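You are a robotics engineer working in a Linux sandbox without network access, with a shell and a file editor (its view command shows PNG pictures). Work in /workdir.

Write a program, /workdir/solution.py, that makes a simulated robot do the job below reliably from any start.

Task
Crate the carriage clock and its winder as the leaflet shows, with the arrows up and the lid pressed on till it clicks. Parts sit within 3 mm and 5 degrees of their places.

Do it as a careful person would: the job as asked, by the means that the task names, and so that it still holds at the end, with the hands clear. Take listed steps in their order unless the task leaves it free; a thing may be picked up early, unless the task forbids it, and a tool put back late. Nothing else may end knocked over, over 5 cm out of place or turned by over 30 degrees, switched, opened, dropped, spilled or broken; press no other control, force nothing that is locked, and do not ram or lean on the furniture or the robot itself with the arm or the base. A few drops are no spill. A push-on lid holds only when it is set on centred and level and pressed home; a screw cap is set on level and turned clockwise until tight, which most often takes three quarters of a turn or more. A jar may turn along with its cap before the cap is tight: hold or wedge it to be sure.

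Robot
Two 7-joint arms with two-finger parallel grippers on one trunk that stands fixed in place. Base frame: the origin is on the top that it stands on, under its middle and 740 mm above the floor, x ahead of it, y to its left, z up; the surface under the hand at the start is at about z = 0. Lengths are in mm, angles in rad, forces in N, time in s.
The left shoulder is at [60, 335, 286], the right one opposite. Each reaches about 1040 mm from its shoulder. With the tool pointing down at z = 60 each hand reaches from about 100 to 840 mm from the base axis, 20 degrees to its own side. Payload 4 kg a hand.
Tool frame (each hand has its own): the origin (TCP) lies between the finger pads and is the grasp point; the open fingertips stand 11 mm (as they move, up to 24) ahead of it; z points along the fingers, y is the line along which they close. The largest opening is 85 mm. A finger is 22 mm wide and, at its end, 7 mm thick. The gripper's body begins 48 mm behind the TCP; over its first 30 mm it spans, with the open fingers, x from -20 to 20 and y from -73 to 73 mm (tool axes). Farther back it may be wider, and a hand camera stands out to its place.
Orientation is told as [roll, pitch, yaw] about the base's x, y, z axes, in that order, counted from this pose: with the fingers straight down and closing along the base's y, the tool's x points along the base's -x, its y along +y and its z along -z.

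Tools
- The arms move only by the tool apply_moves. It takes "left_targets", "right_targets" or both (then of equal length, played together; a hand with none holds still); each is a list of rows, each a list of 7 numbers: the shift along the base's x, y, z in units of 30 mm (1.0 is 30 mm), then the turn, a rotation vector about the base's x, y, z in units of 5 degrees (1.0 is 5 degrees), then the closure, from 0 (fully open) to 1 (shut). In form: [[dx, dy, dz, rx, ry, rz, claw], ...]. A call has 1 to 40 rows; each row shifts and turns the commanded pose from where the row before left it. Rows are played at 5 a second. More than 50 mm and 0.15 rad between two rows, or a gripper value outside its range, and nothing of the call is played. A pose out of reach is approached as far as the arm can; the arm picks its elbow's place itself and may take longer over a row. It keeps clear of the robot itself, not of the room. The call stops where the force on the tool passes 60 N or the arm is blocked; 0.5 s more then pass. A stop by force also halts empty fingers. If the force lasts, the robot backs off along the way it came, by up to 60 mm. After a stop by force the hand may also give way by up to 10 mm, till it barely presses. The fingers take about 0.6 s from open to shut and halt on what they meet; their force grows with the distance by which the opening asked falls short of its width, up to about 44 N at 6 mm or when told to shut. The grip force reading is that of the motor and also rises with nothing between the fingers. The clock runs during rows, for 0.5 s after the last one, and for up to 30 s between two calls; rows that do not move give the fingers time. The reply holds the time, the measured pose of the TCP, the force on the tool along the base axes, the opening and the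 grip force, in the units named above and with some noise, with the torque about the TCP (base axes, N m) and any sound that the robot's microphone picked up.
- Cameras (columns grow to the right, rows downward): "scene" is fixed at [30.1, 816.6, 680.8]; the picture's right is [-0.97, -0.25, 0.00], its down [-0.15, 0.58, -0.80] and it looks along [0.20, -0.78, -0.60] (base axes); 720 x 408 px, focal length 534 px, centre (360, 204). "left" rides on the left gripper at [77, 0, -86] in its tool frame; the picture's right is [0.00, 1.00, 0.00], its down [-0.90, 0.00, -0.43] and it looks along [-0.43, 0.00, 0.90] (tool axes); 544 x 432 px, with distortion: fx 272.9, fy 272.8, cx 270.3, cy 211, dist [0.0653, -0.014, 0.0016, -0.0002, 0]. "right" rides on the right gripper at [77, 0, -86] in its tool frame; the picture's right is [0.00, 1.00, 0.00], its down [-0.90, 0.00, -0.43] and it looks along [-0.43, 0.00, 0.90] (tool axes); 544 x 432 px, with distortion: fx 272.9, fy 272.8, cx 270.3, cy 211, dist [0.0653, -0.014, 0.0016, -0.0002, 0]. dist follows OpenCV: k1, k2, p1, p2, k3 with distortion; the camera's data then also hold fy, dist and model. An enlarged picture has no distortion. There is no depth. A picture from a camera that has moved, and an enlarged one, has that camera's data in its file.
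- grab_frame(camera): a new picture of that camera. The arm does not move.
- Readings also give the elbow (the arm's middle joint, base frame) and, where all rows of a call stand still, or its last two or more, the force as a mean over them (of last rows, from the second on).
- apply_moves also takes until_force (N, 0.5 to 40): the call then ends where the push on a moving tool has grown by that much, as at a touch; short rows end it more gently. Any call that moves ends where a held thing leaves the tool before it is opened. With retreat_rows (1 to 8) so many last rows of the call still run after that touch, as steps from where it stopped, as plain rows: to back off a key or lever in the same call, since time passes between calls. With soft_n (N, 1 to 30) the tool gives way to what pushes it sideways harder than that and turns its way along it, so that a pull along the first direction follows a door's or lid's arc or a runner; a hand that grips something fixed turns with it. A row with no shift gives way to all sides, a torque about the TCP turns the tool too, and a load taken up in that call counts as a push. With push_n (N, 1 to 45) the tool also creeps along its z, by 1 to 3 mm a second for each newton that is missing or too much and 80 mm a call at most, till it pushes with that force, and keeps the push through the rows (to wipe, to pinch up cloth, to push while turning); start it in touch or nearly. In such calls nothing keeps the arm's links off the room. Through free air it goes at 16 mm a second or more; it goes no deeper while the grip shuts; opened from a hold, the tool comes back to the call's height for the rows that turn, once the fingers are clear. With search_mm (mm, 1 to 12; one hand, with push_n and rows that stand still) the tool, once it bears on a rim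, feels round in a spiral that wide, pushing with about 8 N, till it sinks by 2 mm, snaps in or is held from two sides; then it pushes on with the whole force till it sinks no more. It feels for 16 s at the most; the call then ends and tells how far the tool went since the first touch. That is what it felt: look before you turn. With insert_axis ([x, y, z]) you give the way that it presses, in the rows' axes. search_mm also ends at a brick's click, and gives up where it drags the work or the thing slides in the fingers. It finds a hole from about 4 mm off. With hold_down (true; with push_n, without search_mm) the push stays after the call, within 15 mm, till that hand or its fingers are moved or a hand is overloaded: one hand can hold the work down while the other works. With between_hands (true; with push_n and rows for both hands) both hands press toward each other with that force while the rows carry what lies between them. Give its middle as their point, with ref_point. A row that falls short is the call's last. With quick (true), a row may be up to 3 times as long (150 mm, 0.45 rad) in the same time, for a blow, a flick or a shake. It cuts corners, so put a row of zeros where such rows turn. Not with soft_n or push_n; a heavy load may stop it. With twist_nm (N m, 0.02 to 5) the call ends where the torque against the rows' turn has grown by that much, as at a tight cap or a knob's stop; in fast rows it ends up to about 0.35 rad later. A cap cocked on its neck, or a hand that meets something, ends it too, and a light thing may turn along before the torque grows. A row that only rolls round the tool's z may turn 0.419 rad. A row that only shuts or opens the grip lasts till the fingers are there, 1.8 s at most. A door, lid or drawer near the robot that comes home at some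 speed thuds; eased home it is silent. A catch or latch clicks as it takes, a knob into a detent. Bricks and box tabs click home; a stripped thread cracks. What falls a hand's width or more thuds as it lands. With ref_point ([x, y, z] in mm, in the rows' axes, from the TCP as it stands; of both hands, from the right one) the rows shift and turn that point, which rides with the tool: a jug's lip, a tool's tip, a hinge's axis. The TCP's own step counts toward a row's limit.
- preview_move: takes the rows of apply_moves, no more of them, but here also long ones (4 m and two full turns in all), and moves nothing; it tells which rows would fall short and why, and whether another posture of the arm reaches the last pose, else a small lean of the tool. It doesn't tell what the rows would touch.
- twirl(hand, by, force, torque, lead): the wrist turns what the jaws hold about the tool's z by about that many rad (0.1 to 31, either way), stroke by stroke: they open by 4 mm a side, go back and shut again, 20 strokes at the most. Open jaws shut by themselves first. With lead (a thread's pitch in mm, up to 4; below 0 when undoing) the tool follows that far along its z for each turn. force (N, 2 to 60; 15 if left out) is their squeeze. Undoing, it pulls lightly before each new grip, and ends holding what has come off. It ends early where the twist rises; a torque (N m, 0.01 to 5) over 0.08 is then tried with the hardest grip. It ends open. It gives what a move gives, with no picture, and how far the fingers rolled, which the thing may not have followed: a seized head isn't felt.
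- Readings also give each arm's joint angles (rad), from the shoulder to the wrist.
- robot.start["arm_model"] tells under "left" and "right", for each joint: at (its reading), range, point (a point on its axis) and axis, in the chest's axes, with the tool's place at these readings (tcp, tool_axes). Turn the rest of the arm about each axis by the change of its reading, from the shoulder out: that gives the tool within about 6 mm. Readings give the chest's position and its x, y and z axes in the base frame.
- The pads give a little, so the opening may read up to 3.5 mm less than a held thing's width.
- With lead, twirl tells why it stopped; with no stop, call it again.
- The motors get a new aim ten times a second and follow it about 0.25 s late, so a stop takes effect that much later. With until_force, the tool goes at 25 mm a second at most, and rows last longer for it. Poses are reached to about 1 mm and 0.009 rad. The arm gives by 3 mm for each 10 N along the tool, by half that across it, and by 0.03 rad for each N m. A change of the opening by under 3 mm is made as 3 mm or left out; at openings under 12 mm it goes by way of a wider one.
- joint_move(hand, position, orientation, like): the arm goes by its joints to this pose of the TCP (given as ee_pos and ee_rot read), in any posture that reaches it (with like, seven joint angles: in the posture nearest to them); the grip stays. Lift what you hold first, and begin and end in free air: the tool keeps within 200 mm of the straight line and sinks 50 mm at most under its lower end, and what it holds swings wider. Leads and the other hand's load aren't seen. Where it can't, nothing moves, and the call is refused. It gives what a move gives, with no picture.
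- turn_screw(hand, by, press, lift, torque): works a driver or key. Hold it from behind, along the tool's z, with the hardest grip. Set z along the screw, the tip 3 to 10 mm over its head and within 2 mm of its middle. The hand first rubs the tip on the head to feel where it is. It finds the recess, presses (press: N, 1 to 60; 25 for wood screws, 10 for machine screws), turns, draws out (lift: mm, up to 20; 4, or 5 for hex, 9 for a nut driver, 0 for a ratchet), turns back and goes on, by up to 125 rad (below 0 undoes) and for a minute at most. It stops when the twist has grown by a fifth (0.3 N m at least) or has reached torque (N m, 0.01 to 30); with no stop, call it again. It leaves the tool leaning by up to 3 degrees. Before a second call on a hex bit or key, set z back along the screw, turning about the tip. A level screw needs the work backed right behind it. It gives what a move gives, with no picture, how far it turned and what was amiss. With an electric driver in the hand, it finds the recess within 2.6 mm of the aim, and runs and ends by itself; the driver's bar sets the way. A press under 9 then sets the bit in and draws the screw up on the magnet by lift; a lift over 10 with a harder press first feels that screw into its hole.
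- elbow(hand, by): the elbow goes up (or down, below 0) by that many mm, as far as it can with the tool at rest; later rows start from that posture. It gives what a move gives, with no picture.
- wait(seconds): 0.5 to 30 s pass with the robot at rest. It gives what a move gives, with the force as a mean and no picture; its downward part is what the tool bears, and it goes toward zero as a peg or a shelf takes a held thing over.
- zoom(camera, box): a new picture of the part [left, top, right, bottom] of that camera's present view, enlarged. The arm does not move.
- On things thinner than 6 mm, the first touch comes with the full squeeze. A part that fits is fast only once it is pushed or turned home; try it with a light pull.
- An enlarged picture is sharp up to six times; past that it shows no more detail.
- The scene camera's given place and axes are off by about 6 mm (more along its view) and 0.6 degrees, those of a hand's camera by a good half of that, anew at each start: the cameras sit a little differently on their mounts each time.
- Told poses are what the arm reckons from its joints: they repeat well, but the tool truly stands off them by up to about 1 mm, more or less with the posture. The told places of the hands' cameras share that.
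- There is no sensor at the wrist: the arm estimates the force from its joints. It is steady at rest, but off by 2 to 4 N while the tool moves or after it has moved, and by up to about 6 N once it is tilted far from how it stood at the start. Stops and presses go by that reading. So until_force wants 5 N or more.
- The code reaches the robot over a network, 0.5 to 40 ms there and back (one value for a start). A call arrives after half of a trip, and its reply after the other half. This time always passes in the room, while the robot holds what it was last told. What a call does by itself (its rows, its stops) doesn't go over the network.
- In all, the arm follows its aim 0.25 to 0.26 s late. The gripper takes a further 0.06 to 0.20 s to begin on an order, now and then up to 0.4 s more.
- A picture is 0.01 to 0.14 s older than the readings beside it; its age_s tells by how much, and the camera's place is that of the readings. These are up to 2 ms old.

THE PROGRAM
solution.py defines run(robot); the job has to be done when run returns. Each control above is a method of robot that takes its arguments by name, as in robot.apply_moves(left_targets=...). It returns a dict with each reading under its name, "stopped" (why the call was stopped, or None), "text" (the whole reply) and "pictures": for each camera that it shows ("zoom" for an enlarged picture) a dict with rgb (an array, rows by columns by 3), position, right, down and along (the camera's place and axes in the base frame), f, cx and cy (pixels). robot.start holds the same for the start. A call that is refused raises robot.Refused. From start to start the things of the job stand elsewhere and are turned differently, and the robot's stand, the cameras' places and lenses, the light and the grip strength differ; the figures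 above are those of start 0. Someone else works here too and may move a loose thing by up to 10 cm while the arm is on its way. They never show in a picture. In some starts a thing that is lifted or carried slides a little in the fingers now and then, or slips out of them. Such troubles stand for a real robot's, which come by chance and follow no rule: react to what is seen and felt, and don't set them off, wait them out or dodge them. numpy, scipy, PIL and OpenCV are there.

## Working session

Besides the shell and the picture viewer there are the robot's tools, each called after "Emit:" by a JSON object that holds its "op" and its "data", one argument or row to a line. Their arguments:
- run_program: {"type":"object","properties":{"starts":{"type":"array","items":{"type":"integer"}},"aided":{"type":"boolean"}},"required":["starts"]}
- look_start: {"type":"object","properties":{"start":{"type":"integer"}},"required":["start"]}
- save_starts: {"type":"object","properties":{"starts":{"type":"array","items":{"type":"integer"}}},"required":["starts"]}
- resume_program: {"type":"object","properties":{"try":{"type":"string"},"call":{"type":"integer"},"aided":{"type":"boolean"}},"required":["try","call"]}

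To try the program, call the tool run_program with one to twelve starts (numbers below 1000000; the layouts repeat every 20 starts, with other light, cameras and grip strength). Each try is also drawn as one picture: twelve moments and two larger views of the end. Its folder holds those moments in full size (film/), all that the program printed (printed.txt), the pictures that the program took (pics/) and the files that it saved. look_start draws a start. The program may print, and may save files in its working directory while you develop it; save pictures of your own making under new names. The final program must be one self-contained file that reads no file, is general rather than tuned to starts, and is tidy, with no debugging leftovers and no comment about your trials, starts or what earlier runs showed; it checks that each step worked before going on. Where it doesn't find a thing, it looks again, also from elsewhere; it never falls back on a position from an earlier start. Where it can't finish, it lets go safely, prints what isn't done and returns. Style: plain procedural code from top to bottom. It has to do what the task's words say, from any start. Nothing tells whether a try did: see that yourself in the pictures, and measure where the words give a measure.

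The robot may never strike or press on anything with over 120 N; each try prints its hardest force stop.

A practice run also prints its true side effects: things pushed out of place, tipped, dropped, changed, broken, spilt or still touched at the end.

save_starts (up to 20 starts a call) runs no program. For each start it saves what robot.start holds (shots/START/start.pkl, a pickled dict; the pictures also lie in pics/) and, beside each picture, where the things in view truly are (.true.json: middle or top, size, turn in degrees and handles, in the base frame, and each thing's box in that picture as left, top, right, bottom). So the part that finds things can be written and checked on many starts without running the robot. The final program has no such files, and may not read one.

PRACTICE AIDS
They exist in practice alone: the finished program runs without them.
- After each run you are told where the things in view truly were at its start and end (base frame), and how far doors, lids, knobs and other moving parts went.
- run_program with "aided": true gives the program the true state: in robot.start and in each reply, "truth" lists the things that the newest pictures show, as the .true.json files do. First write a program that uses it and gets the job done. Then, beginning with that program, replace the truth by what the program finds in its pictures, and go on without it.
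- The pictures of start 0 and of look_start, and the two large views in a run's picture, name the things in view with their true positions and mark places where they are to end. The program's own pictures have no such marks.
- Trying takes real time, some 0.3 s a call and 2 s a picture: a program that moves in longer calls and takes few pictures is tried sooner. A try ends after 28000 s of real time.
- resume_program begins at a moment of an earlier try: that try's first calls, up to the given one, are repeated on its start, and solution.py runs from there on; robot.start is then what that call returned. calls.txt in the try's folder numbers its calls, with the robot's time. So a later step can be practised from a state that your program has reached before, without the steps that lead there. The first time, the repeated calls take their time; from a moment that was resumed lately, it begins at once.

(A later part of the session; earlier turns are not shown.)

```bash
cd /workdir; sed -n 980,1459p /tmp/core.py
```

```text
        spots = [(x, 16.3 * side, z) for x in (-15, -5, 5, 15) for z in (-12, -2, 8, 18)]
        pixels = project(view, carry(frame, spots))[0]
        if faces(view, frame, side * Y) > 0.3 and in_picture(view, pixels).all():
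            vote += side * (2 * has_tint(view['rgb'][tuple(pixels.astype(int).T[::-1])], BRASS).mean() - 1)
    return np.clip(vote, -1, 1)


def right_way_round(views, name, frame):
    """Of the poses in which a part looks nearly alike, the one that the views show; None if they leave doubt."""
    shape, blockers, found = shape_of(name), things([name]), []
    for twin in shape['twins']:
        turned, body, _ = fit(views, shape, frame @ twin, (1.5, 1.5, 1.5, 0.7, 0.7, 0.7), blockers)
        facing = [view for view in views if faces(view, turned, Z) > 0.45]
        _, mark, count = fit(facing, shape['mark'], turned, (0.4, 0.4, 0.4, 0.3, 0.3, 0.3), blockers)
        vote = dial_vote(views, turned) if name == 'clock' else 0
        found.append((body + (mark - 0.55) * min(count / 40, 1) + 0.3 * vote, turned))
    (second, _), (best, frame) = sorted(found, key=lambda entry: entry[0])[-2:]
    return frame if best > max(0.95, second + 0.08) else None


def inspect(robot, name, loose):
    """Measures a part from two or more sides: a loose one wherever it lies in view, else close to its last pose.

    Returns whether it is now known.
    """
    shape, frame, views = shape_of(name), state['parts'][name], []
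    one, two = unit(frame[:3, :3].T[np.argsort(np.abs(frame[2, :3]) - (0.2, 0, 0.4))[:2]] * (1, 1, 0))
    for side in (one, -one, two, -two) if loose else (two, one - two, -one - two):
        hand = go_and_see(robot, corners_of(name)[1::2], 150 + max(shape['size']), unit(Z + 0.7 * side), [name])
        if hand:
            views.append(look(robot, hand, corners_of(name, margin=25)))
        if len(views) > 1 and not loose:
            return refit(views, name, (3, 3, 4, 3, 3, 3))
        if len(views) > 1:
            frame, score = search(views, shape, things([name]))
            if score < 0.25:
                return False
            frame = right_way_round(views, name, frame) if 'mark' in shape else frame
            if frame is not None:
                state['parts'][name] = frame
                return True
    return False


def locate(robot, name, loose):
    """Finds a part afresh, beginning where it was. Returns whether it did."""
    if not loose and inspect(robot, name, False):
        return True
    around = state['parts'].get(name, state['crate'])[:3, 3]
    for _ in range(3):
        if name in state['parts'] and inspect(robot, name, True):
            return True
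        survey(robot, [name], around)
    return False


def begin(robot):
    """Enters the first readings and where the cameras are said to sit."""
    state.clear()
    state.update({hand: dict(load=None, closure=0.0) for hand in HANDS})
    state.update(crate=None, parts={}, busy=None, chance=np.random.default_rng(0))
    note(robot.start)
    for hand in HANDS:
        view = view_from(robot.start['pictures'][hand])
        state[hand].update(lens=view, mount=inverse(state[hand]['at']) @ view['at'])


# ---------------------------------------------------------------- choosing a grasp

@functools.cache
def grasps(kind, askew):
    """Ways to hold a part, grouped by width: the tool's poses in the part's frame and what each costs.

    They are askew by so many degrees; the pads turn the part square to them as they shut.
    """
    shape, groups, found = KINDS[kind], {}, []
    for rank, (axis, width, point) in enumerate(shape['holds']):
        for angle, flip in itertools.product(range(-180, 180, 15), SIDES):
            ahead = turn(np.radians(angle) * axis) @ np.cross(axis, Y if axis[0] else X)
            axes = np.c_[np.cross(flip * axis, ahead), flip * axis, ahead]
            if 'thin' not in shape or point[0] * axes[0, 0] >= 0:       # the camera has to see a panel's end
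                tool = pose(point - ahead * (fingertip(width) - 10), axes)
                groups.setdefault(width, []).append((tool, 0.15 * rank))
    hull = placed(pose(), shape['hull'])
    for width, group in groups.items():
        tools, costs = (np.array(column) for column in zip(*group))
        between_pads = placed(pose(), [box((0, 0, fingertip(width) - 17), (22, width, 34))])
        good = (clearance(tools, gripper(width + 4), hull) > 1) & (clearance(tools, between_pads, hull) < -3)
        found.append((width, tools[good] @ spin(askew, X), costs[good]))
    return found


def slant(tools):
    """How many degrees the fingers point away from straight down."""
    return np.degrees(np.arccos(np.clip(-tools[..., 2, 2], -1, 1)))


def pick_costs(name, hand, picks, width, askew):
    """What it costs a hand to take a part at some tool poses (endless if it can't), and the opening for each."""
    world, around = obstacles([name]), obstacles([name], floor=False)
    costs, chosen, keep = np.full(len(picks), np.inf), np.zeros(len(picks)), slant(picks) < 58
    for back, up in ((0, 0), (55, 0), (0, 45)):
        keep[keep] = arm_fits(hand, raised(backed(picks[keep], back), up), world)
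    keep[keep] = clearance(picks[keep], gripper(width), world, 2) > 0
    picks, openings = picks[keep], np.minimum(width + np.array([22, 14, 8 + abs(askew) / 2]), STROKE)
    room = np.min([[clearance(backed(picks, back), gripper(opening), around, 8) for opening in openings]
                   for back in (0, 25, 55)], axis=0)
    crowding = np.where(room < 2, np.inf, (8 - room) / 4 + [[0], [0.4], [0.7]])
    joints, margin = posture(hand, picks)
    costs[keep] = (crowding.min(0) + slant(picks) / 25 + 3 * np.maximum(0.5 - margin, 0)
                   + 0.1 * np.abs(joints[:, 6] - state[hand]['joints'][6]) + 0.5 * (hand != state['busy']))
    chosen[keep] = openings[crowding.argmin(0)]
    return costs, chosen


def choices(name, start, goals, steepest=55, askew=0):
    """Ways to take a part from a pose to one of some goals, best first, as (hand, grasp, width, opening, goal)."""
    world, found = obstacles([name]), []
    depth, short = shape_of(name)['depth'], shape_of(name).get('short', 0)
    for (width, tools, costs), hand in itertools.product(grasps(PARTS[name][0], askew), HANDS):
        keep = (slant(goals[:, None] @ tools) < steepest).any(0)
        tools, costs = tools[keep], costs[keep]
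        extra, openings = pick_costs(name, hand, start @ tools, width, askew)
        puts = raised(goals[:, None] @ tools, short)
        keep = np.isfinite(extra) & (slant(puts) < steepest)
        for back, up in ((0, 0), (45, 0), (0, depth - short + 25)):
            keep[keep] = arm_fits(hand, raised(backed(puts[keep], back), up), world)
        for back in (0, 20, 45):
            keep[keep] = clearance(backed(puts[keep], back), gripper(width + 8), world, 2) > 1
        puts, (goal, tool) = puts[keep], np.nonzero(keep)
        joints, margin = posture(hand, puts)
        totals = (costs + extra)[tool] + slant(puts) / 10 + 3 * np.maximum(0.5 - margin, 0)
        totals += 0.1 * np.abs(joints - posture(hand, start @ tools[tool])[0]).max(1)
        totals += 8 * np.maximum(puts[:, 2, 0], 0) * (width < 30)       # the camera would look down on it end on
        found += [(total, hand, tools[t], width, openings[t], goals[g]) for total, g, t in zip(totals, goal, tool)]
    return [entry[1:] for entry in sorted(found, key=lambda entry: entry[0])]


def free_spots(name, attitude):
    """Poses in which a part could be set down on the roomiest places of the mat."""
    places = carry(state['crate'], [(x, y, 60) for x in range(-380, 400, 20) for y in range(-100, 120, 20)])
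    room = distances(places, things([name])).min(1) - np.linalg.norm(shape_of(name)['size'][:2]) / 2
    away = np.linalg.norm(places - state['crate'][:3, 3], axis=1)
    merit, spots = np.where(room > 15, room.clip(0, 45) - 0.03 * away, -np.inf), []
    while len(spots) < 24 and merit.max() > -np.inf:
        place = places[merit.argmax()]
        spots += [pose(place) @ spin(yaw) @ attitude for yaw in range(0, 360, 45)]
        merit[np.linalg.norm(places - place, axis=1) < 150] = -np.inf
    return resting(shape_of(name), np.reshape(spots, (-1, 4, 4)))


def plan(name):
    """The ways to put a part in its place and True; failing those, ways to a better starting point and False.

    A better starting point is upright on a free spot or, failing that too, on a free spot as it lies.
    """
    shape, here = shape_of(name), state['parts'][name]
    stands = 'topples' not in shape
    goals = state['crate'] @ PARTS[name][1] @ np.array(shape['alike'])
    onward = free_spots(name, pose()) if stands else goals
    for askew in (0, 12, -12):
        found = choices(name, here, goals, 33 if stands else 55, askew)
        if found:
            return found, True
        found = choices(name, here, onward, askew=askew)
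        if found:
            return found, False
    axis = np.argmax(np.abs(here[2, :3]))
    if axis == 2 and not stands:
        return [], False
    level = pose(axes=Rotation.align_vectors([Z], [np.eye(3)[axis] * np.sign(here[2, axis])])[0].as_matrix())
    spots = free_spots(name, level)
    ways = np.array([len(choices(name, spot, onward)) for spot in spots])
    return choices(name, here, spots[ways > ways.max(initial=0) / 3]) or choices(name, here, spots[ways > 0]), False


# ---------------------------------------------------------------- taking and placing

ATTEMPTS = 10       # for each part
PROBES = [spin(angle)[:3, 0] * radius for radius, step in ((0.6, 90), (1.2, 45)) for angle in range(0, 360, step)]


def see_part(robot, hand, name):
    """Corrects the pose of a part that lies before a hand. Returns whether it is seen there."""
    return refit([look(robot, hand, corners_of(name, margin=20))], name, (2, 2, 1, 1, 1, 2.5))


def see_site(robot, hand, name):
    """The crate's frame as the parts that a part goes into show it to this hand; None if they don't."""
    _, place, mates, _ = PARTS[name]
    shape = {key: np.array([(*carry(PARTS[mate][1], row[:3]), *row[3:])
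                            for mate in mates for row in shape_of(mate)[key]]) for key in ('solids', 'edges')}
    mouth = raised(state['crate'] @ place, shape_of(name)['depth'])
    around = corners_of(name, mouth, 12)[::2] + 12 * Z
    whole = np.vstack([corners_of(mate) for mate in mates])
    views = [look(robot, hand, points) for points in (whole, around[:2], around[2:])]
    frame, support, _ = fit(views, dict(shape, size=(60, 60, 60)), state['crate'], (2, 2, 0.7, 0.25, 0.25, 1),
                            things(mates), pose(around.mean(0)))
    return frame if support > 0.6 else None


def see_load(robot, hand, doubt=0.02):
    """Measures how a part sits in the fingers, and notes if it has left them. Returns whether it is seen there."""
    arm, name = state[hand], state[hand]['load']
    if name is None:
        return False
    shape, spread = shape_of(name), (1.5, 0.7, 2.5, 1, 2, 1)
    if 'soft' not in shape and arm['opening'] < STROKE * (1 - arm['closure']) + 1.5:
        arm['load'] = None
        return False
    views = [look(robot, hand, corners_of(name, margin=10))]
    if 'thin' in shape:     # it is seen edge on, and its lower corner shows only from close by
        ends, spread = corners_of(name)[::2], (2, 0.2, 3.5, 0.2, 2.5, 0.2)
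        views.append(look(robot, hand, ends[np.argsort(project(views[0], ends)[0][:, 1])[:2]]))
    if 'soft' in shape:     # it shrinks toward the middle of the fingers
        shrink = np.abs(arm['grip'][1, :3]).round() * (1 - arm['opening'] / arm['width'])
        solids = np.array(shape['solids'])
        solids[:, :6] -= np.c_[(solids[:, :3] - inverse(arm['grip'])[:3, 3]) * shrink, solids[:, 3:6] * shrink]
        shape = shape | model(shape['size'], solids)
    seen = refit(views, name, spread, arm['at'], shape, doubt)
    arm['grip'] = inverse(arm['at']) @ state['parts'][name]
    if 'soft' in shape and not seen:    # foam gives way to the fingers, so only the camera can tell
        arm['load'] = None
    return seen


def squeeze(robot, hand, name):
    """Shuts the fingers on a part, lightly if they span a block of foam, which would buckle."""
    arm, frame = state[hand], state['parts'][name]
    set_fingers(robot, hand, max(arm['width'] - (4.5 if 'soft' in shape_of(name) and arm['width'] > 30 else 10), 0))
    arm.update(load=name, grip=inverse(arm['at']) @ frame)


def let_go(robot, hand):
    """Opens the fingers a little and draws them back till they stand clear."""
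    arm = state[hand]
    arm['load'] = None
    set_fingers(robot, hand, min(arm['width'] + 8, STROKE))
    tools, world = np.array([backed(arm['at'], back) for back in (45, 60, 75, 0)]), surroundings(hand)
    joints, margin = posture(hand, tools)
    room = np.minimum(clearance(tools, hand_boxes(hand), world, 10), arm_gaps(forward(hand, joints)[1], world) + 5)
    shift_hand(robot, hand, tools[np.argmax(room - (0, 0, 0, 5) - 100 * (margin < 0))], step=12)


def lower(robot, hand, height, step, force):
    """Lowers what is held till its middle is at a height or it meets something."""
    arm = state[hand]
    shift_hand(robot, hand, raised(arm['at'], height - state['parts'][arm['load']][2, 3]), step=step, until_force=force)


def pick(robot, name, hand, grasp, width):
    """Takes a part that lies before the open fingers and lifts it. Returns whether it is held."""
    arm, tool = state[hand], state['parts'][name] @ grasp
    arm['width'] = width
    steer(robot, hand, backed(tool, 32))
    if (not see_part(robot, hand, name) or apart(tool, state['parts'][name] @ grasp)[0] > 3
            or shift_hand(robot, hand, tool, step=4, until_force=12)['stopped']):
        shift_hand(robot, hand, backed(tool, 55))
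        return False
    rest = state['parts'][name]
    squeeze(robot, hand, name)
    arm['grip'][1] = inverse(grasp)[1]      # the pads centre it and turn it their way
    arm['grip'][:3, :3] = inverse(grasp)[:3, :3]
    if -9 < arm['opening'] - width < 7:
        shift_hand(robot, hand, raised(tool, 45), step=8)
        if see_load(robot, hand):
            return True
        if arm['load']:
            lower(robot, hand, rest[2, 3], 4, 8)
    let_go(robot, hand)
    state['parts'][name] = rest
    return False


def bring(robot, hand, frame):
    """Carries what is held to a pose. Returns whether it is there and seen in the fingers."""
    arm = state[hand]
    for _ in range(3):
        there = arm['load'] and travel(robot, hand, frame @ inverse(arm['grip']))
        if see_load(robot, hand) and there:
            return True
    return False


def set_down(robot, hand, name, goal):
    """Sets a part down on a spot, if it is still held, and lets go."""
    arm = state[hand]
    if bring(robot, hand, raised(goal, 35)):
        steer(robot, hand, raised(goal, 24) @ inverse(arm['grip']))
    if arm['load']:
        lower(robot, hand, goal[2, 3] + 6, 4, 8)
        lower(robot, hand, goal[2, 3] - 2, 1, 8)
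    state['parts'][name] = resting(shape_of(name), state['parts'][name][None])[0]
    let_go(robot, hand)


def sinks_to(robot, hand, goal, height, slack):
    """Lowers what is held to a height over its place. Returns whether it is seen there, not caught or tipped."""
    name = state[hand]['load']
    lower(robot, hand, goal[2, 3] + height, 1, 8)
    seen = see_load(robot, hand, 0.06 if 'thin' in shape_of(name) else 0.02)
    return seen and (corners_of(name) - corners_of(name, goal))[::2, 2].max() < height + slack


def slides_in(robot, hand, goal):
    """Lowers what is held into its place in stages. Returns whether it went in."""
    name = state[hand]['load']
    depth, short = shape_of(name)['depth'], shape_of(name).get('short', 0)
    if not all(sinks_to(robot, hand, goal, depth - way, 0.5 + way / 4 + depth / 30) for way in (6, 12) if way <= depth):
        return False
    if depth > 12:
        lower(robot, hand, goal[2, 3] + short, 3, 14)
    return state['parts'][name][2, 3] < goal[2, 3] + short + 4 + depth / 20


def drops_on(robot, hand, goal):
    """Loosens the fingers round the cap, which is too narrow while it is squeezed. Returns whether it drops home."""
    arm, name = state[hand], state[hand]['load']
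    lower(robot, hand, goal[2, 3] + shape_of(name)['depth'] - 1.5, 1, 8)
    arm['load'], above = None, state['parts'][name]
    set_fingers(robot, hand, arm['width'] + 4)
    play(robot, hand, [STILL])
    view, state['parts'][name] = look(robot, hand, corners_of(name, margin=20)), goal
    if refit([view], name, (1, 1, 1, 1, 1, 1)) and state['parts'][name][2, 3] < goal[2, 3] + 2.5:
        return True
    state['parts'][name] = above
    refit([view], name, (1, 1, 2.5, 4, 3, 1))
    squeeze(robot, hand, name)
    return False


def clicks_home(robot, hand, goal):
    """Sets the lid on and presses it down. Returns whether it was heard to catch or withstands a light pull."""
    arm = state[hand]
    if not sinks_to(robot, hand, goal, 2, 3.5):
        return False
    free = arm['force'][2]
    for force in (25, 42):
        text = play(robot, hand, [STILL] * 10, push_n=force)['text']
        if any('heard' in line and ('snap' in line or 'click' in line) for line in text.splitlines()):
            return True
    play(robot, hand, [(Z, 0 * Z)] * 4)
    for _ in range(20):
        if arm['force'][2] < free - 5 or state['parts'][arm['load']][2, 3] > goal[2, 3] + 7:
            break
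        play(robot, hand, [(1.5 * Z, 0 * Z)])
    fast = arm['force'][2] < free - 5
    if fast:
        lower(robot, hand, goal[2, 3] - 3, 1, 15)
    return fast


def insert(robot, hand, place):
    """Lines what is held up with its place and puts it in, feeling round if it catches. Returns whether it is in."""
    arm, name = state[hand], state[hand]['load']
    size, depth, cup = shape_of(name)['size'], shape_of(name)['depth'], name == 'foam cap'
    goes_in = {'foam cap': drops_on, 'lid': clicks_home}.get(name, slides_in)
    offset, bias, grip, foot = np.zeros(3), np.zeros(3), arm['grip'], -Z * size[2] / 2
    hover = raised(place, depth + 18)
    if 'thin' in shape_of(name):    # it is measured beside the crate, where it stands out against the mat
        hover = pose(45 * unit((place - state['crate'])[:3, 3] * (1, 1, 0))) @ hover
    for probe in PROBES:
        goal = pose(offset) @ place
        if not bring(robot, hand, hover) or apart(grip, arm['grip'])[1] > (20 if cup else 9):
            break
        steer(robot, hand, raised(goal, depth + 3 + depth / 20) @ inverse(arm['grip']), carry(arm['grip'], foot))
        if goes_in(robot, hand, goal):
            return True
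        lean = state['parts'][name][:3, 2] * (1, 1, 0)
        if np.linalg.norm(lean) * size[0] > 2.5:        # a peg that has caught tips toward its hole, a cup away
            offset = bias = bias + (-0.9 if cup else 0.6) * unit(lean)
        else:
            offset = bias + place[:3, :3] @ probe
        shift_hand(robot, hand, raised(arm['at'], max(hover[2, 3] - state['parts'][name][2, 3], 12)), step=8)
    return False


def pressed_down(robot, hand, name, place):
    """Presses on a panel's top edge with the shut fingertips. Returns whether they find it at its seat."""
    arm, top = state[hand], placed(place, shape_of(name)['hull'])
    set_fingers(robot, hand, 0)
    for force in (8, 20):
        gap = clearance(arm['at'][None], gripper(0), top, 100)[0]
        touched = shift_hand(robot, hand, raised(arm['at'], -gap - 3 - force / 2), step=2, until_force=force)['stopped']
        gap = clearance(arm['at'][None], gripper(0), top, 100)[0]
        if gap < 2.5:
            break
    shift_hand(robot, hand, raised(arm['at'], 25))
    return bool(touched) and -4 < gap < 2.5


def in_place(name, site):
    """Whether a part sits where the leaflet wants it."""
    goals = site @ PARTS[name][1] @ np.array(shape_of(name)['alike'])
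    shift = state['parts'][name][:3, 3] - goals[0, :3, 3]
    angle = min(apart(goal, state['parts'][name])[1] for goal in goals)
    return np.linalg.norm(shift) < 3 and shift[2] < 2 and angle < 4.5


def check(robot, hand, name, site, place):
    """Checks a part that has just been let go in its place. Returns 'placed', 'again' or 'lost'."""
    state['parts'][name] = place
    if 'thin' in shape_of(name):
        return 'placed' if pressed_down(robot, hand, name, place) else 'lost'
    if (see_part(robot, hand, name) and in_place(name, site)) or name == 'lid':      # a lid that has caught is home
        return 'placed'
    if not inspect(robot, name, loose=False):
        return 'lost'
    return 'placed' if in_place(name, site) else 'again'


def move_part(robot, name, skip):
    """One attempt at taking a part to its place or to a better starting point, leaving out some of the best grasps.

    Returns 'placed', 'again' (its pose is known), 'lost' (it has to be looked for) or 'stuck'.
    """
    options, final = plan(name)
    here = state['parts'][name]
    for hand, grasp, width, opening, goal in (options[skip:] + options[:skip])[:24:3]:
        take_turn(robot, hand)
        set_fingers(robot, hand, opening)
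        hover = raised(goal, shape_of(name)['depth'] + 18)
        site = see_site(robot, hand, name) if final and travel(robot, hand, hover @ grasp) else None
        if (site is not None or not final) and travel(robot, hand, backed(here @ grasp, 55)):
            break
    else:
        return 'stuck'
    if not see_part(robot, hand, name):
        return 'lost'
    if max(apart(here, state['parts'][name])) > 6:
        return 'again'
    here = state['parts'][name]
    if not pick(robot, name, hand, grasp, width):
        return 'lost'
    if final:
        place = site @ inverse(state['crate']) @ goal
        if insert(robot, hand, place):
            let_go(robot, hand)
            return check(robot, hand, name, site, place)
    elif bring(robot, hand, raised(goal, 35)):
        here = goal
    set_down(robot, hand, name, here)
    return 'lost'


def install(robot, name):
    """Puts a part in its place. Returns whether it is there."""
    loose = PARTS[name][3] is None
    outcome = 'lost' if loose else 'again'
    for attempt in range(ATTEMPTS):
        if outcome in ('lost', 'stuck') and not locate(robot, name, loose):
            return False
        outcome = move_part(robot, name, skip=max(attempt - 2, 0))
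        if outcome == 'placed':
            return True
    return False


# ---------------------------------------------------------------- the job

def run(robot):
    begin(robot)
    todo = list(PARTS)[1:]
    try:
        draw_back(robot)
        for hand in HANDS:
            if not calibrate(robot, hand) and park(robot, hand):
                calibrate(robot, hand)
        if find_crate(robot):
            find_leaflet(survey(robot, [name for name in todo if name not in state['parts']]))
            while todo and install(robot, todo[0]):
                todo.pop(0)
    except robot.Refused as refusal:
        print('The robot refused a call:', refusal)
    for hand in HANDS:
        name = state[hand]['load']
        if name:
            set_down(robot, hand, name, resting(shape_of(name), state['parts'][name][None])[0])
        park(robot, hand)
    print('Not done, not in place: ' + ', '.join(todo) if todo else 'The clock is crated and the lid is on.')
```

```bash
cd /workdir; cat dev/lg; cat dev/odd; dev/lg 039_start137 "near panel ==>" 140 1 | cut -c1-230
```

```text
#!/bin/bash
# lg RUN [from-regex] [lines] [all]
f=$(ls -d /workdir/runs/$1*/log.txt | head -1)
if [ -n "$4" ]; then cat $f; else grep -v "^\[[0-9 ]*\]     \(joint\|apply\).* o [0-9.]* *\({[^}]*}\)\? *$" $f; fi | sed -n "/${2:-.}/,\$p" | sed 's/  */ /g; s/\[ /[/g; s/ \]/]/g; s/\. / /g' | cut -c1-190 | head -${3:-60}
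#!/bin/bash
# unusual events of runs
for r in /workdir/runs/$1*; do echo "$(basename $r) $(tail -1 $r/printed.txt)"; grep -h "STOP\|REFUSED\|FAILED\|UNSEEN\|heard\|-> False\|==> \(again\|stuck\)" $r/log.txt | grep -v "o 0.0 {'until_force': 8} STOP\|'push_n': 25} *\['heard: snap" | sed 's/  */ /g; s/the commanded pose.*//' | cut -c1-150 | head -${2:-12}; done
[366 466] move_part near panel ==> placed 
[366 466] plan left panel n 24 final True right w 5 o 27.0 slant 0/0 goal [-72 0 101 0 0 90.] 
[367 472] joint l [-475.8 -187.6 277.8] F [-1.2, -0.1, -1.1] o 0.0 
[368 473] apply r [635.5 -186.4 277.9] F [-0.2, -1.0, -0.6] o 26.8 
[369 476] joint r [551.6 -44.7 285.6] F [-1.1, -1.6, -1.3] o 26.8 
[370 478] joint r [407.8 74.2 241.4] F [0.5, 1.3, -1.2] o 26.8 
[371 480] joint r [226.1 86.7 296.8] F [-0.7, 0.6, -2.3] o 26.8 
[372 482] joint r [-13.3 -34.1 286.5] F [0.6, 1.1, -0.6] o 26.8 
[373 483] joint r [-72.5 0.2 262.8] F [0.6, -0.5, -0.5] o 26.8 
[376 483] fit #112 see_site v[117, 118, 119] sup 0.98 n 550 d [0.36 0.17] [0.1 -0.34 -0.05 -0.11 0.06 0.12] 
[377 486] joint r [355.3 59.6 164.6] F [1.4, 0.3, -1.5] o 26.8 
[378 486] refit #113 see_part v[120] sup [1.0] n 124 d [0.5 0.3] [354.7 60.4 61.1 0 0.2 0.2] 
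[379 488] apply r [354.8 60.8 142.4] F [-0.6, 0.2, -0.3] o 26.8 
[380 489] apply r [354.7 60.9 142.5] F [1.5, -0.6, -1.4] o 26.8 
[381 490] apply r [354.9 59.9 141.8] F [-0.1, 0.3, -1.5] o 26.8 
[382 491] apply r [354.6 60.3 142.5] F [0.1, -1.1, -0.7] o 26.8 
[383 492] apply r [355.4 60.7 141.9] F [0.5, -0.5, -2.3] o 26.8 
[384 492] refit #114 see_part v[121] sup [0.98] n 124 d [0.2 0.1] [354.5 60.2 61.2 0 0.3 0.2] 
[385 494] apply r [354.7 60.8 109.6] F [0.8, -0.2, -1.0] o 26.8 {'until_force': 12} 
[386 496] apply r [354.7 60.7 109.7] F [0.5, -0.1, -0.7] o 4.8 
[387 497] apply r [354.5 59.9 155.4] F [-1.2, -0.5, -2.8] o 4.8 
[389 497] refit #115 see_load v[122, 123] sup [1.0] n 147 d [0.3 0.1] [354 59.8 106.8 0 0.4 0.5] 
[389 497] pick -> True 
[390 500] joint r [94.2 37 267.3] F [-0.4, 0.2, -2.3] o 4.8 
[391 502] joint r [-117.3 -0.1 262.] F [0.8, -1.3, -1.6] o 4.8 
[393 502] refit #116 see_load v[124, 125] sup [0.94, 0.93] n 150 d [0.2 0.1] [-117 -0.3 213.6 -0.2 0.2 90.] 
[394 504] apply r [-71.1 0.3 252.5] F [0.4, -0.8, -2.2] o 4.8 
[395 505] apply r [-72.5 -0.7 251.8] F [0.2, 0.4, -1.8] o 4.8 
[396 506] apply r [-71.7 0.1 251.8] F [-1.5, -0.2, -1.5] o 4.8 
[397 507] apply r [-72.3 -0.9 252.5] F [-0.7, 0.8, -2.2] o 4.8 
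[398 508] apply r [-71.2 -0.1 252.3] F [0.6, 0.7, -1.8] o 4.8 
[399 512] apply r [-71.5 -0.1 238.6] F [-0.6, 0.5, -0.9] o 4.8 {'until_force': 8} 
[399 512] lower to 190.0 F [-0.6 0.5 -0.9] o 4.8 part [-71.8 -0.4 190.2 0.5 0.3 90.] 
[401 512] refit #118 see_load v[126, 127] sup [0.78, 0.78, 0.65] n 131 d [0.4 0.3] [-71.8 0 190.2 0.4 -0 90.] 
[402 514] apply r [-71.4 -0.3 231.9] F [0.9, 0.5, -1.4] o 4.8 {'until_force': 8} 
[402 514] lower to 184.0 F [0.9 0.5 -1.4] o 4.8 part [-71.7 -0.2 183.5 0.4 -0 90.] 
[404 514] refit #121 see_load v[128, 129] sup [0.77, 0.8, 0.77] n 125 d [0.3 0.1] [-71.8 0 183.5 0.5 -0.1 89.9] 
[405 520] apply r [-71.2 -0.2 150.8] F [-0.2, -1.0, -2.2] o 4.8 {'until_force': 14} 
[405 520] lower to 101.0 F [-0.2 -1 -2.2] o 4.8 part [-71.6 0.2 102.4 0.5 -0.1 89.9] 
[405 520] slides_in -> True 
[406 521] apply r [-71.4 -0.1 151.3] F [-0.2, -0.8, -1.6] o 12.7 
[407 522] apply r [-71 0.4 196.2] F [-0.6, -0.3, -0.5] o 12.7 
[408 523] apply r [-71 0.4 196.] F [-1.0, 0.1, -0.9] o 0.0 
[409 527] apply r [-72.5 0.1 171.5] F [-0.8, 1.1, 6.6] o 0.0 {'until_force': 8} 
[410 528] apply r [-71.2 0.4 190.4] F [1.1, 0.5, -2.0] o 0.0 
[410 528] pressed_down -> False 
[410 528] move_part left panel ==> lost 
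[411 534] joint r [-86.8 -4.6 304.7] F [0.7, -0.3, -1.7] o 0.0 
[413 537] joint r [-99.4 -28.1 246.9] F [0.9, -0.5, -1.0] o 0.0 
[414 541] joint r [-44.6 48.2 294.8] F [0.2, 0.8, -3.9] o 0.0 
[415 541] refit #124 inspect v[130, 131] sup [0.96] n 116 d [0.3 0.2] [-71.8 -0.5 101.1 0 0.2 90.] 
[415 541] inspect -> True 
[415 541] plan left panel n 28 final True right w 5 o 13.0 slant 0/0 goal [-72 0 101 0 0 90.] 
[416 542] apply r [-44.5 48.2 294.8] F [0.2, 0.8, -3.7] o 12.7 
[417 544] joint r [-71.7 -0.2 263.3] F [0.2, -0.6, -1.3] o 12.7 
[420 544] fit #125 see_site v[132, 133, 134] sup 0.99 n 556 d [0.48 0.2] [0.1 -0.31 -0.35 -0.05 0.12 0.15] 
[421 545] joint r [-71.4 -0.6 205.4] F [0.9, 0.0, -0.2] o 12.7 
[422 545] refit #126 see_part v[135] sup [1.0] n 58 d [0.1 0.2] [-71.8 -0.5 101.1 -0 0.4 89.9] 
[423 546] apply r [-71.8 -0 181.2] F [1.4, -0.1, -1.2] o 12.7 
[424 546] refit #128 see_part v[136] sup [0.9, 0.95] n 59 d [1.3 1.3] [-71.6 -1.5 101.8 0 1.6 89.8] 
[425 549] apply r [-72.2 0.1 150.3] F [0.4, 1.2, -1.0] o 12.7 {'until_force': 12} 
[426 550] apply r [-72 0.6 150.4] F [0.8, 0.8, -1.3] o 4.8 
[427 552] apply r [-72.8 0.2 195.6] F [-0.4, 0.4, -0.5] o 4.8 
[429 552] refit #129 see_load v[137, 138] sup [0.76, 0.69, 0.46, 0.54] n 82 d [1 0.1] [-72.5 -0.4 146.6 -0.3 0 90.] 
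[429 552] pick -> True 
[430 553] joint r [-162.2 -78.8 225.3] F [5.1, -8.1, -0.8] o 12.0 
[431 554] joint r [-116.2 0.7 262.2] F [0.9, 0.1, -1.9] o 4.8 
[433 554] refit #134 see_load v[139, 140] sup [0.49, 0.76, 0.87, 0.76] n 132 d [16.3 12.1] [-116.3 16.2 213.2 0.2 -12 90.] 
[434 556] joint r [-164.2 -92.4 181.2] F [0.1, -0.4, -2.3] o 4.8 
[435 558] joint r [-76.8 -7.5 190.3] F [-1.7, 10.7, -1.2] o 5.2 
[437 558] refit #137 see_load v[141, 142] sup [0.8, 0.73, 0.81, 0.82] n 82 d [0.9 0.9] [-78.5 -2.7 139 2 0.3 90.5] 
[438 559] apply r [-71.2 -4 175.6] F [0.1, 6.9, -0.1] o 5.2 
[439 560] apply r [-71 -4.7 176.5] F [1.6, 6.3, -1.1] o 5.2 
[440 561] apply r [-71.3 -4.9 176.] F [1.1, 6.5, -0.4] o 5.2 
[441 562] apply r [-71.6 -5.6 176.3] F [-1.2, 8.0, 0.2] o 5.2 
[442 563] apply r [-72.2 -5.6 176.8] F [-1.0, 7.5, -0.4] o 5.2 
[443 565] apply r [-75.3 -5.4 167.6] F [0.9, 4.5, -1.9] o 5.2 {'until_force': 8} STOP ["stopped in row 5 (right hand): the force on the tool changed by as much as was asked; the commanded po
[443 565] lower to 107.1 F [0.9 4.5 -1.9] o 5.2 part [-75.6 -0.3 116.3 0.5 0 90.] 
[444 567] apply r [-75.6 -5.3 167.4] F [0.1, 2.5, -1.2] o 4.8 {'until_force': 8} STOP ["stopped in row 9 (right hand): the force on the tool changed by as much as was asked; the commanded po
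[444 567] lower to 99.1 F [0.1 2.5 -1.2] o 4.8 part [-76.1 -0.3 116.1 0.7 0.1 90.1] 
[445 568] apply r [-74.1 -5.5 167.4] F [-0.1, 1.4, -2.0] o 12.7 
[446 569] apply r [-74.5 3.9 212.] F [0.3, -0.1, -1.1] o 12.7 
[446 569] move_part left panel ==> lost 
[447 572] joint r [-58.1 -19.2 302.1] F [0.8, -0.2, -1.9] o 12.7 
[449 574] joint r [-63 4.7 196.6] F [1.7, 0.6, -2.3] o 12.7 
[450 576] joint r [-48.3 48.5 294.7] F [-0.9, 1.6, -2.4] o 12.7 
[451 576] refit #141 inspect v[143, 144] UNSEEN sup [0.2, 0.53, 0.69, 0.55] n 123 d [0 0.] [-76.1 -0.3 101.1 0.7 0.1 90.1] 
[451 576] inspect -> False 
[453 580] joint r [-76 -110.1 260.5] F [0.6, -0.5, -0.8] o 12.7 
[454 580] search (76, 5, 94) v[145, 146] 0.62 [-137.85 18.49 27.34 79.24 -0.12 90.69] 1.1s
[454 580] inspect -> True 1.2s
[454 580] plan left panel n 0 final False 
[454 580] move_part left panel ==> stuck 
[455 586] joint r [373.6 -17.2 278.6] F [0.9, 0.3, -1.1] o 12.7 
[456 590] joint r [635.3 -186.6 277.6] F [0.4, 0.8, -1.1] o 12.7 
[457 593] joint l [-345.1 1.1 165.3] F [-1.4, 2.1, 0.6] o 0.0 
[458 595] joint l [-109.2 71.6 187.] F [-3.1, 2.5, -1.7] o 0.0 
[460 598] joint l [-138.6 44.5 193.5] F [-2.4, 2.3, -0.3] o 0.0 
[461 600] joint l [-69.3 1.6 194.5] F [-1.3, 3.8, -0.4] o 0.0 
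[462 600] refit #146 inspect v[147, 148] sup [0.76, 0.98] n 199 d [2.3 1.] [-137.1 19.4 25.4 78.4 0.4 90.5] 
[462 600] inspect -> True 
[462 600] plan left panel n 0 final False 
[462 600] move_part left panel ==> stuck 
[463 603] joint l [-80.1 -11.3 215.] F [-1.3, 3.2, -1.2] o 0.0 
[464 606] joint l [-121.9 66 185.4] F [-4.3, 2.9, 0.3] o 0.0 
[466 609] joint l [-175.1 -43.7 277.3] F [-0.5, 2.7, -1.1] o 0.0 
[467 613] joint l [-98.1 7.1 194.5] F [-0.8, 2.0, -1.2] o 0.0 
[468 613] refit #147 inspect v[149, 150] sup [0.86, 0.85, 0.85, 0.85] n 233 d [0.2 0.4] [-136.9 19.3 25.3 78.8 0.2 90.4] 
[468 613] inspect -> True 
[468 613] plan left panel n 0 final False 
[468 613] move_part left panel ==> stuck 
[469 620] joint l [-122.1 64.8 185.1] F [-2.4, 0.3, 0.8] o 0.0 
[471 624] joint l [-184.2 -29.5 269.9] F [-0.3, 0.6, 0.6] o 0.0 
[472 628] joint l [-98.5 7 194.8] F [-2.5, 3.8, -0.8] o 0.0 
[473 628] refit #151 inspect v[151, 152] sup [0.87, 0.87, 0.87] n 234 d [0.1 0.3] [-137 19.3 25.5 79 -0 90.4] 
[473 628] inspect -> True 
[473 628] plan left panel n 0 final False 
[473 628] move_part left panel ==> stuck 
[474 636] joint l [-122.3 65.2 185.9] F [-2.4, 0.7, -0.2] o 0.0 
[476 639] joint l [-184.2 -37.8 275.1] F [0.3, 2.7, -1.9] o 0.0 
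[477 643] joint l [-98 6.3 194.1] F [-1.8, 1.6, 0.7] o 0.0 
[478 643] refit #154 inspect v[153, 154] sup [0.87, 0.87, 0.87] n 234 d [0.4 0.1] [-137 19.3 25.9 79 -0.1 90.3] 
[478 643] inspect -> True 
[478 643] plan left panel n 0 final False 
[478 643] move_part left panel ==> stuck 
[479 650] joint l [-122 65.8 185.5] F [-1.9, 1.4, -0.7] o 0.0 
[481 654] joint l [-171.6 -23.4 262.8] F [0.5, 0.9, 0.0] o 0.0 
[482 658] joint l [-97.6 6.9 195.] F [-2.4, 2.4, 0.2] o 0.0 
[483 658] refit #157 inspect v[155, 156] sup [0.87, 0.88, 0.88] n 234 d [0.5 0.1] [-137 19.2 25.4 78.9 -0 90.4] 
[483 658] inspect -> True 
[483 658] plan left panel n 0 final False 
[483 658] move_part left panel ==> stuck 
[484 665] joint l [-122.3 65.2 184.9] F [-3.6, 0.8, 1.3] o 0.0 
[486 669] joint l [-190.5 -40.1 277.4] F [-0.6, 2.2, -0.8] o 0.0 
[487 673] joint l [-98.2 6.4 194.1] F [-3.0, 2.2, -1.4] o 0.0 
[488 673] refit #160 inspect v[157, 158] sup [0.87, 0.87, 0.87] n 234 d [0.6 0.2] [-137.1 19.4 26 79 -0.2 90.4] 
[488 673] inspect -> True 
[488 673] plan left panel n 0 final False 
[488 673] move_part left panel ==> stuck 
[489 680] joint l [-121.6 65.2 185.6] F [-3.8, 1.0, 0.8] o 0.0 
```

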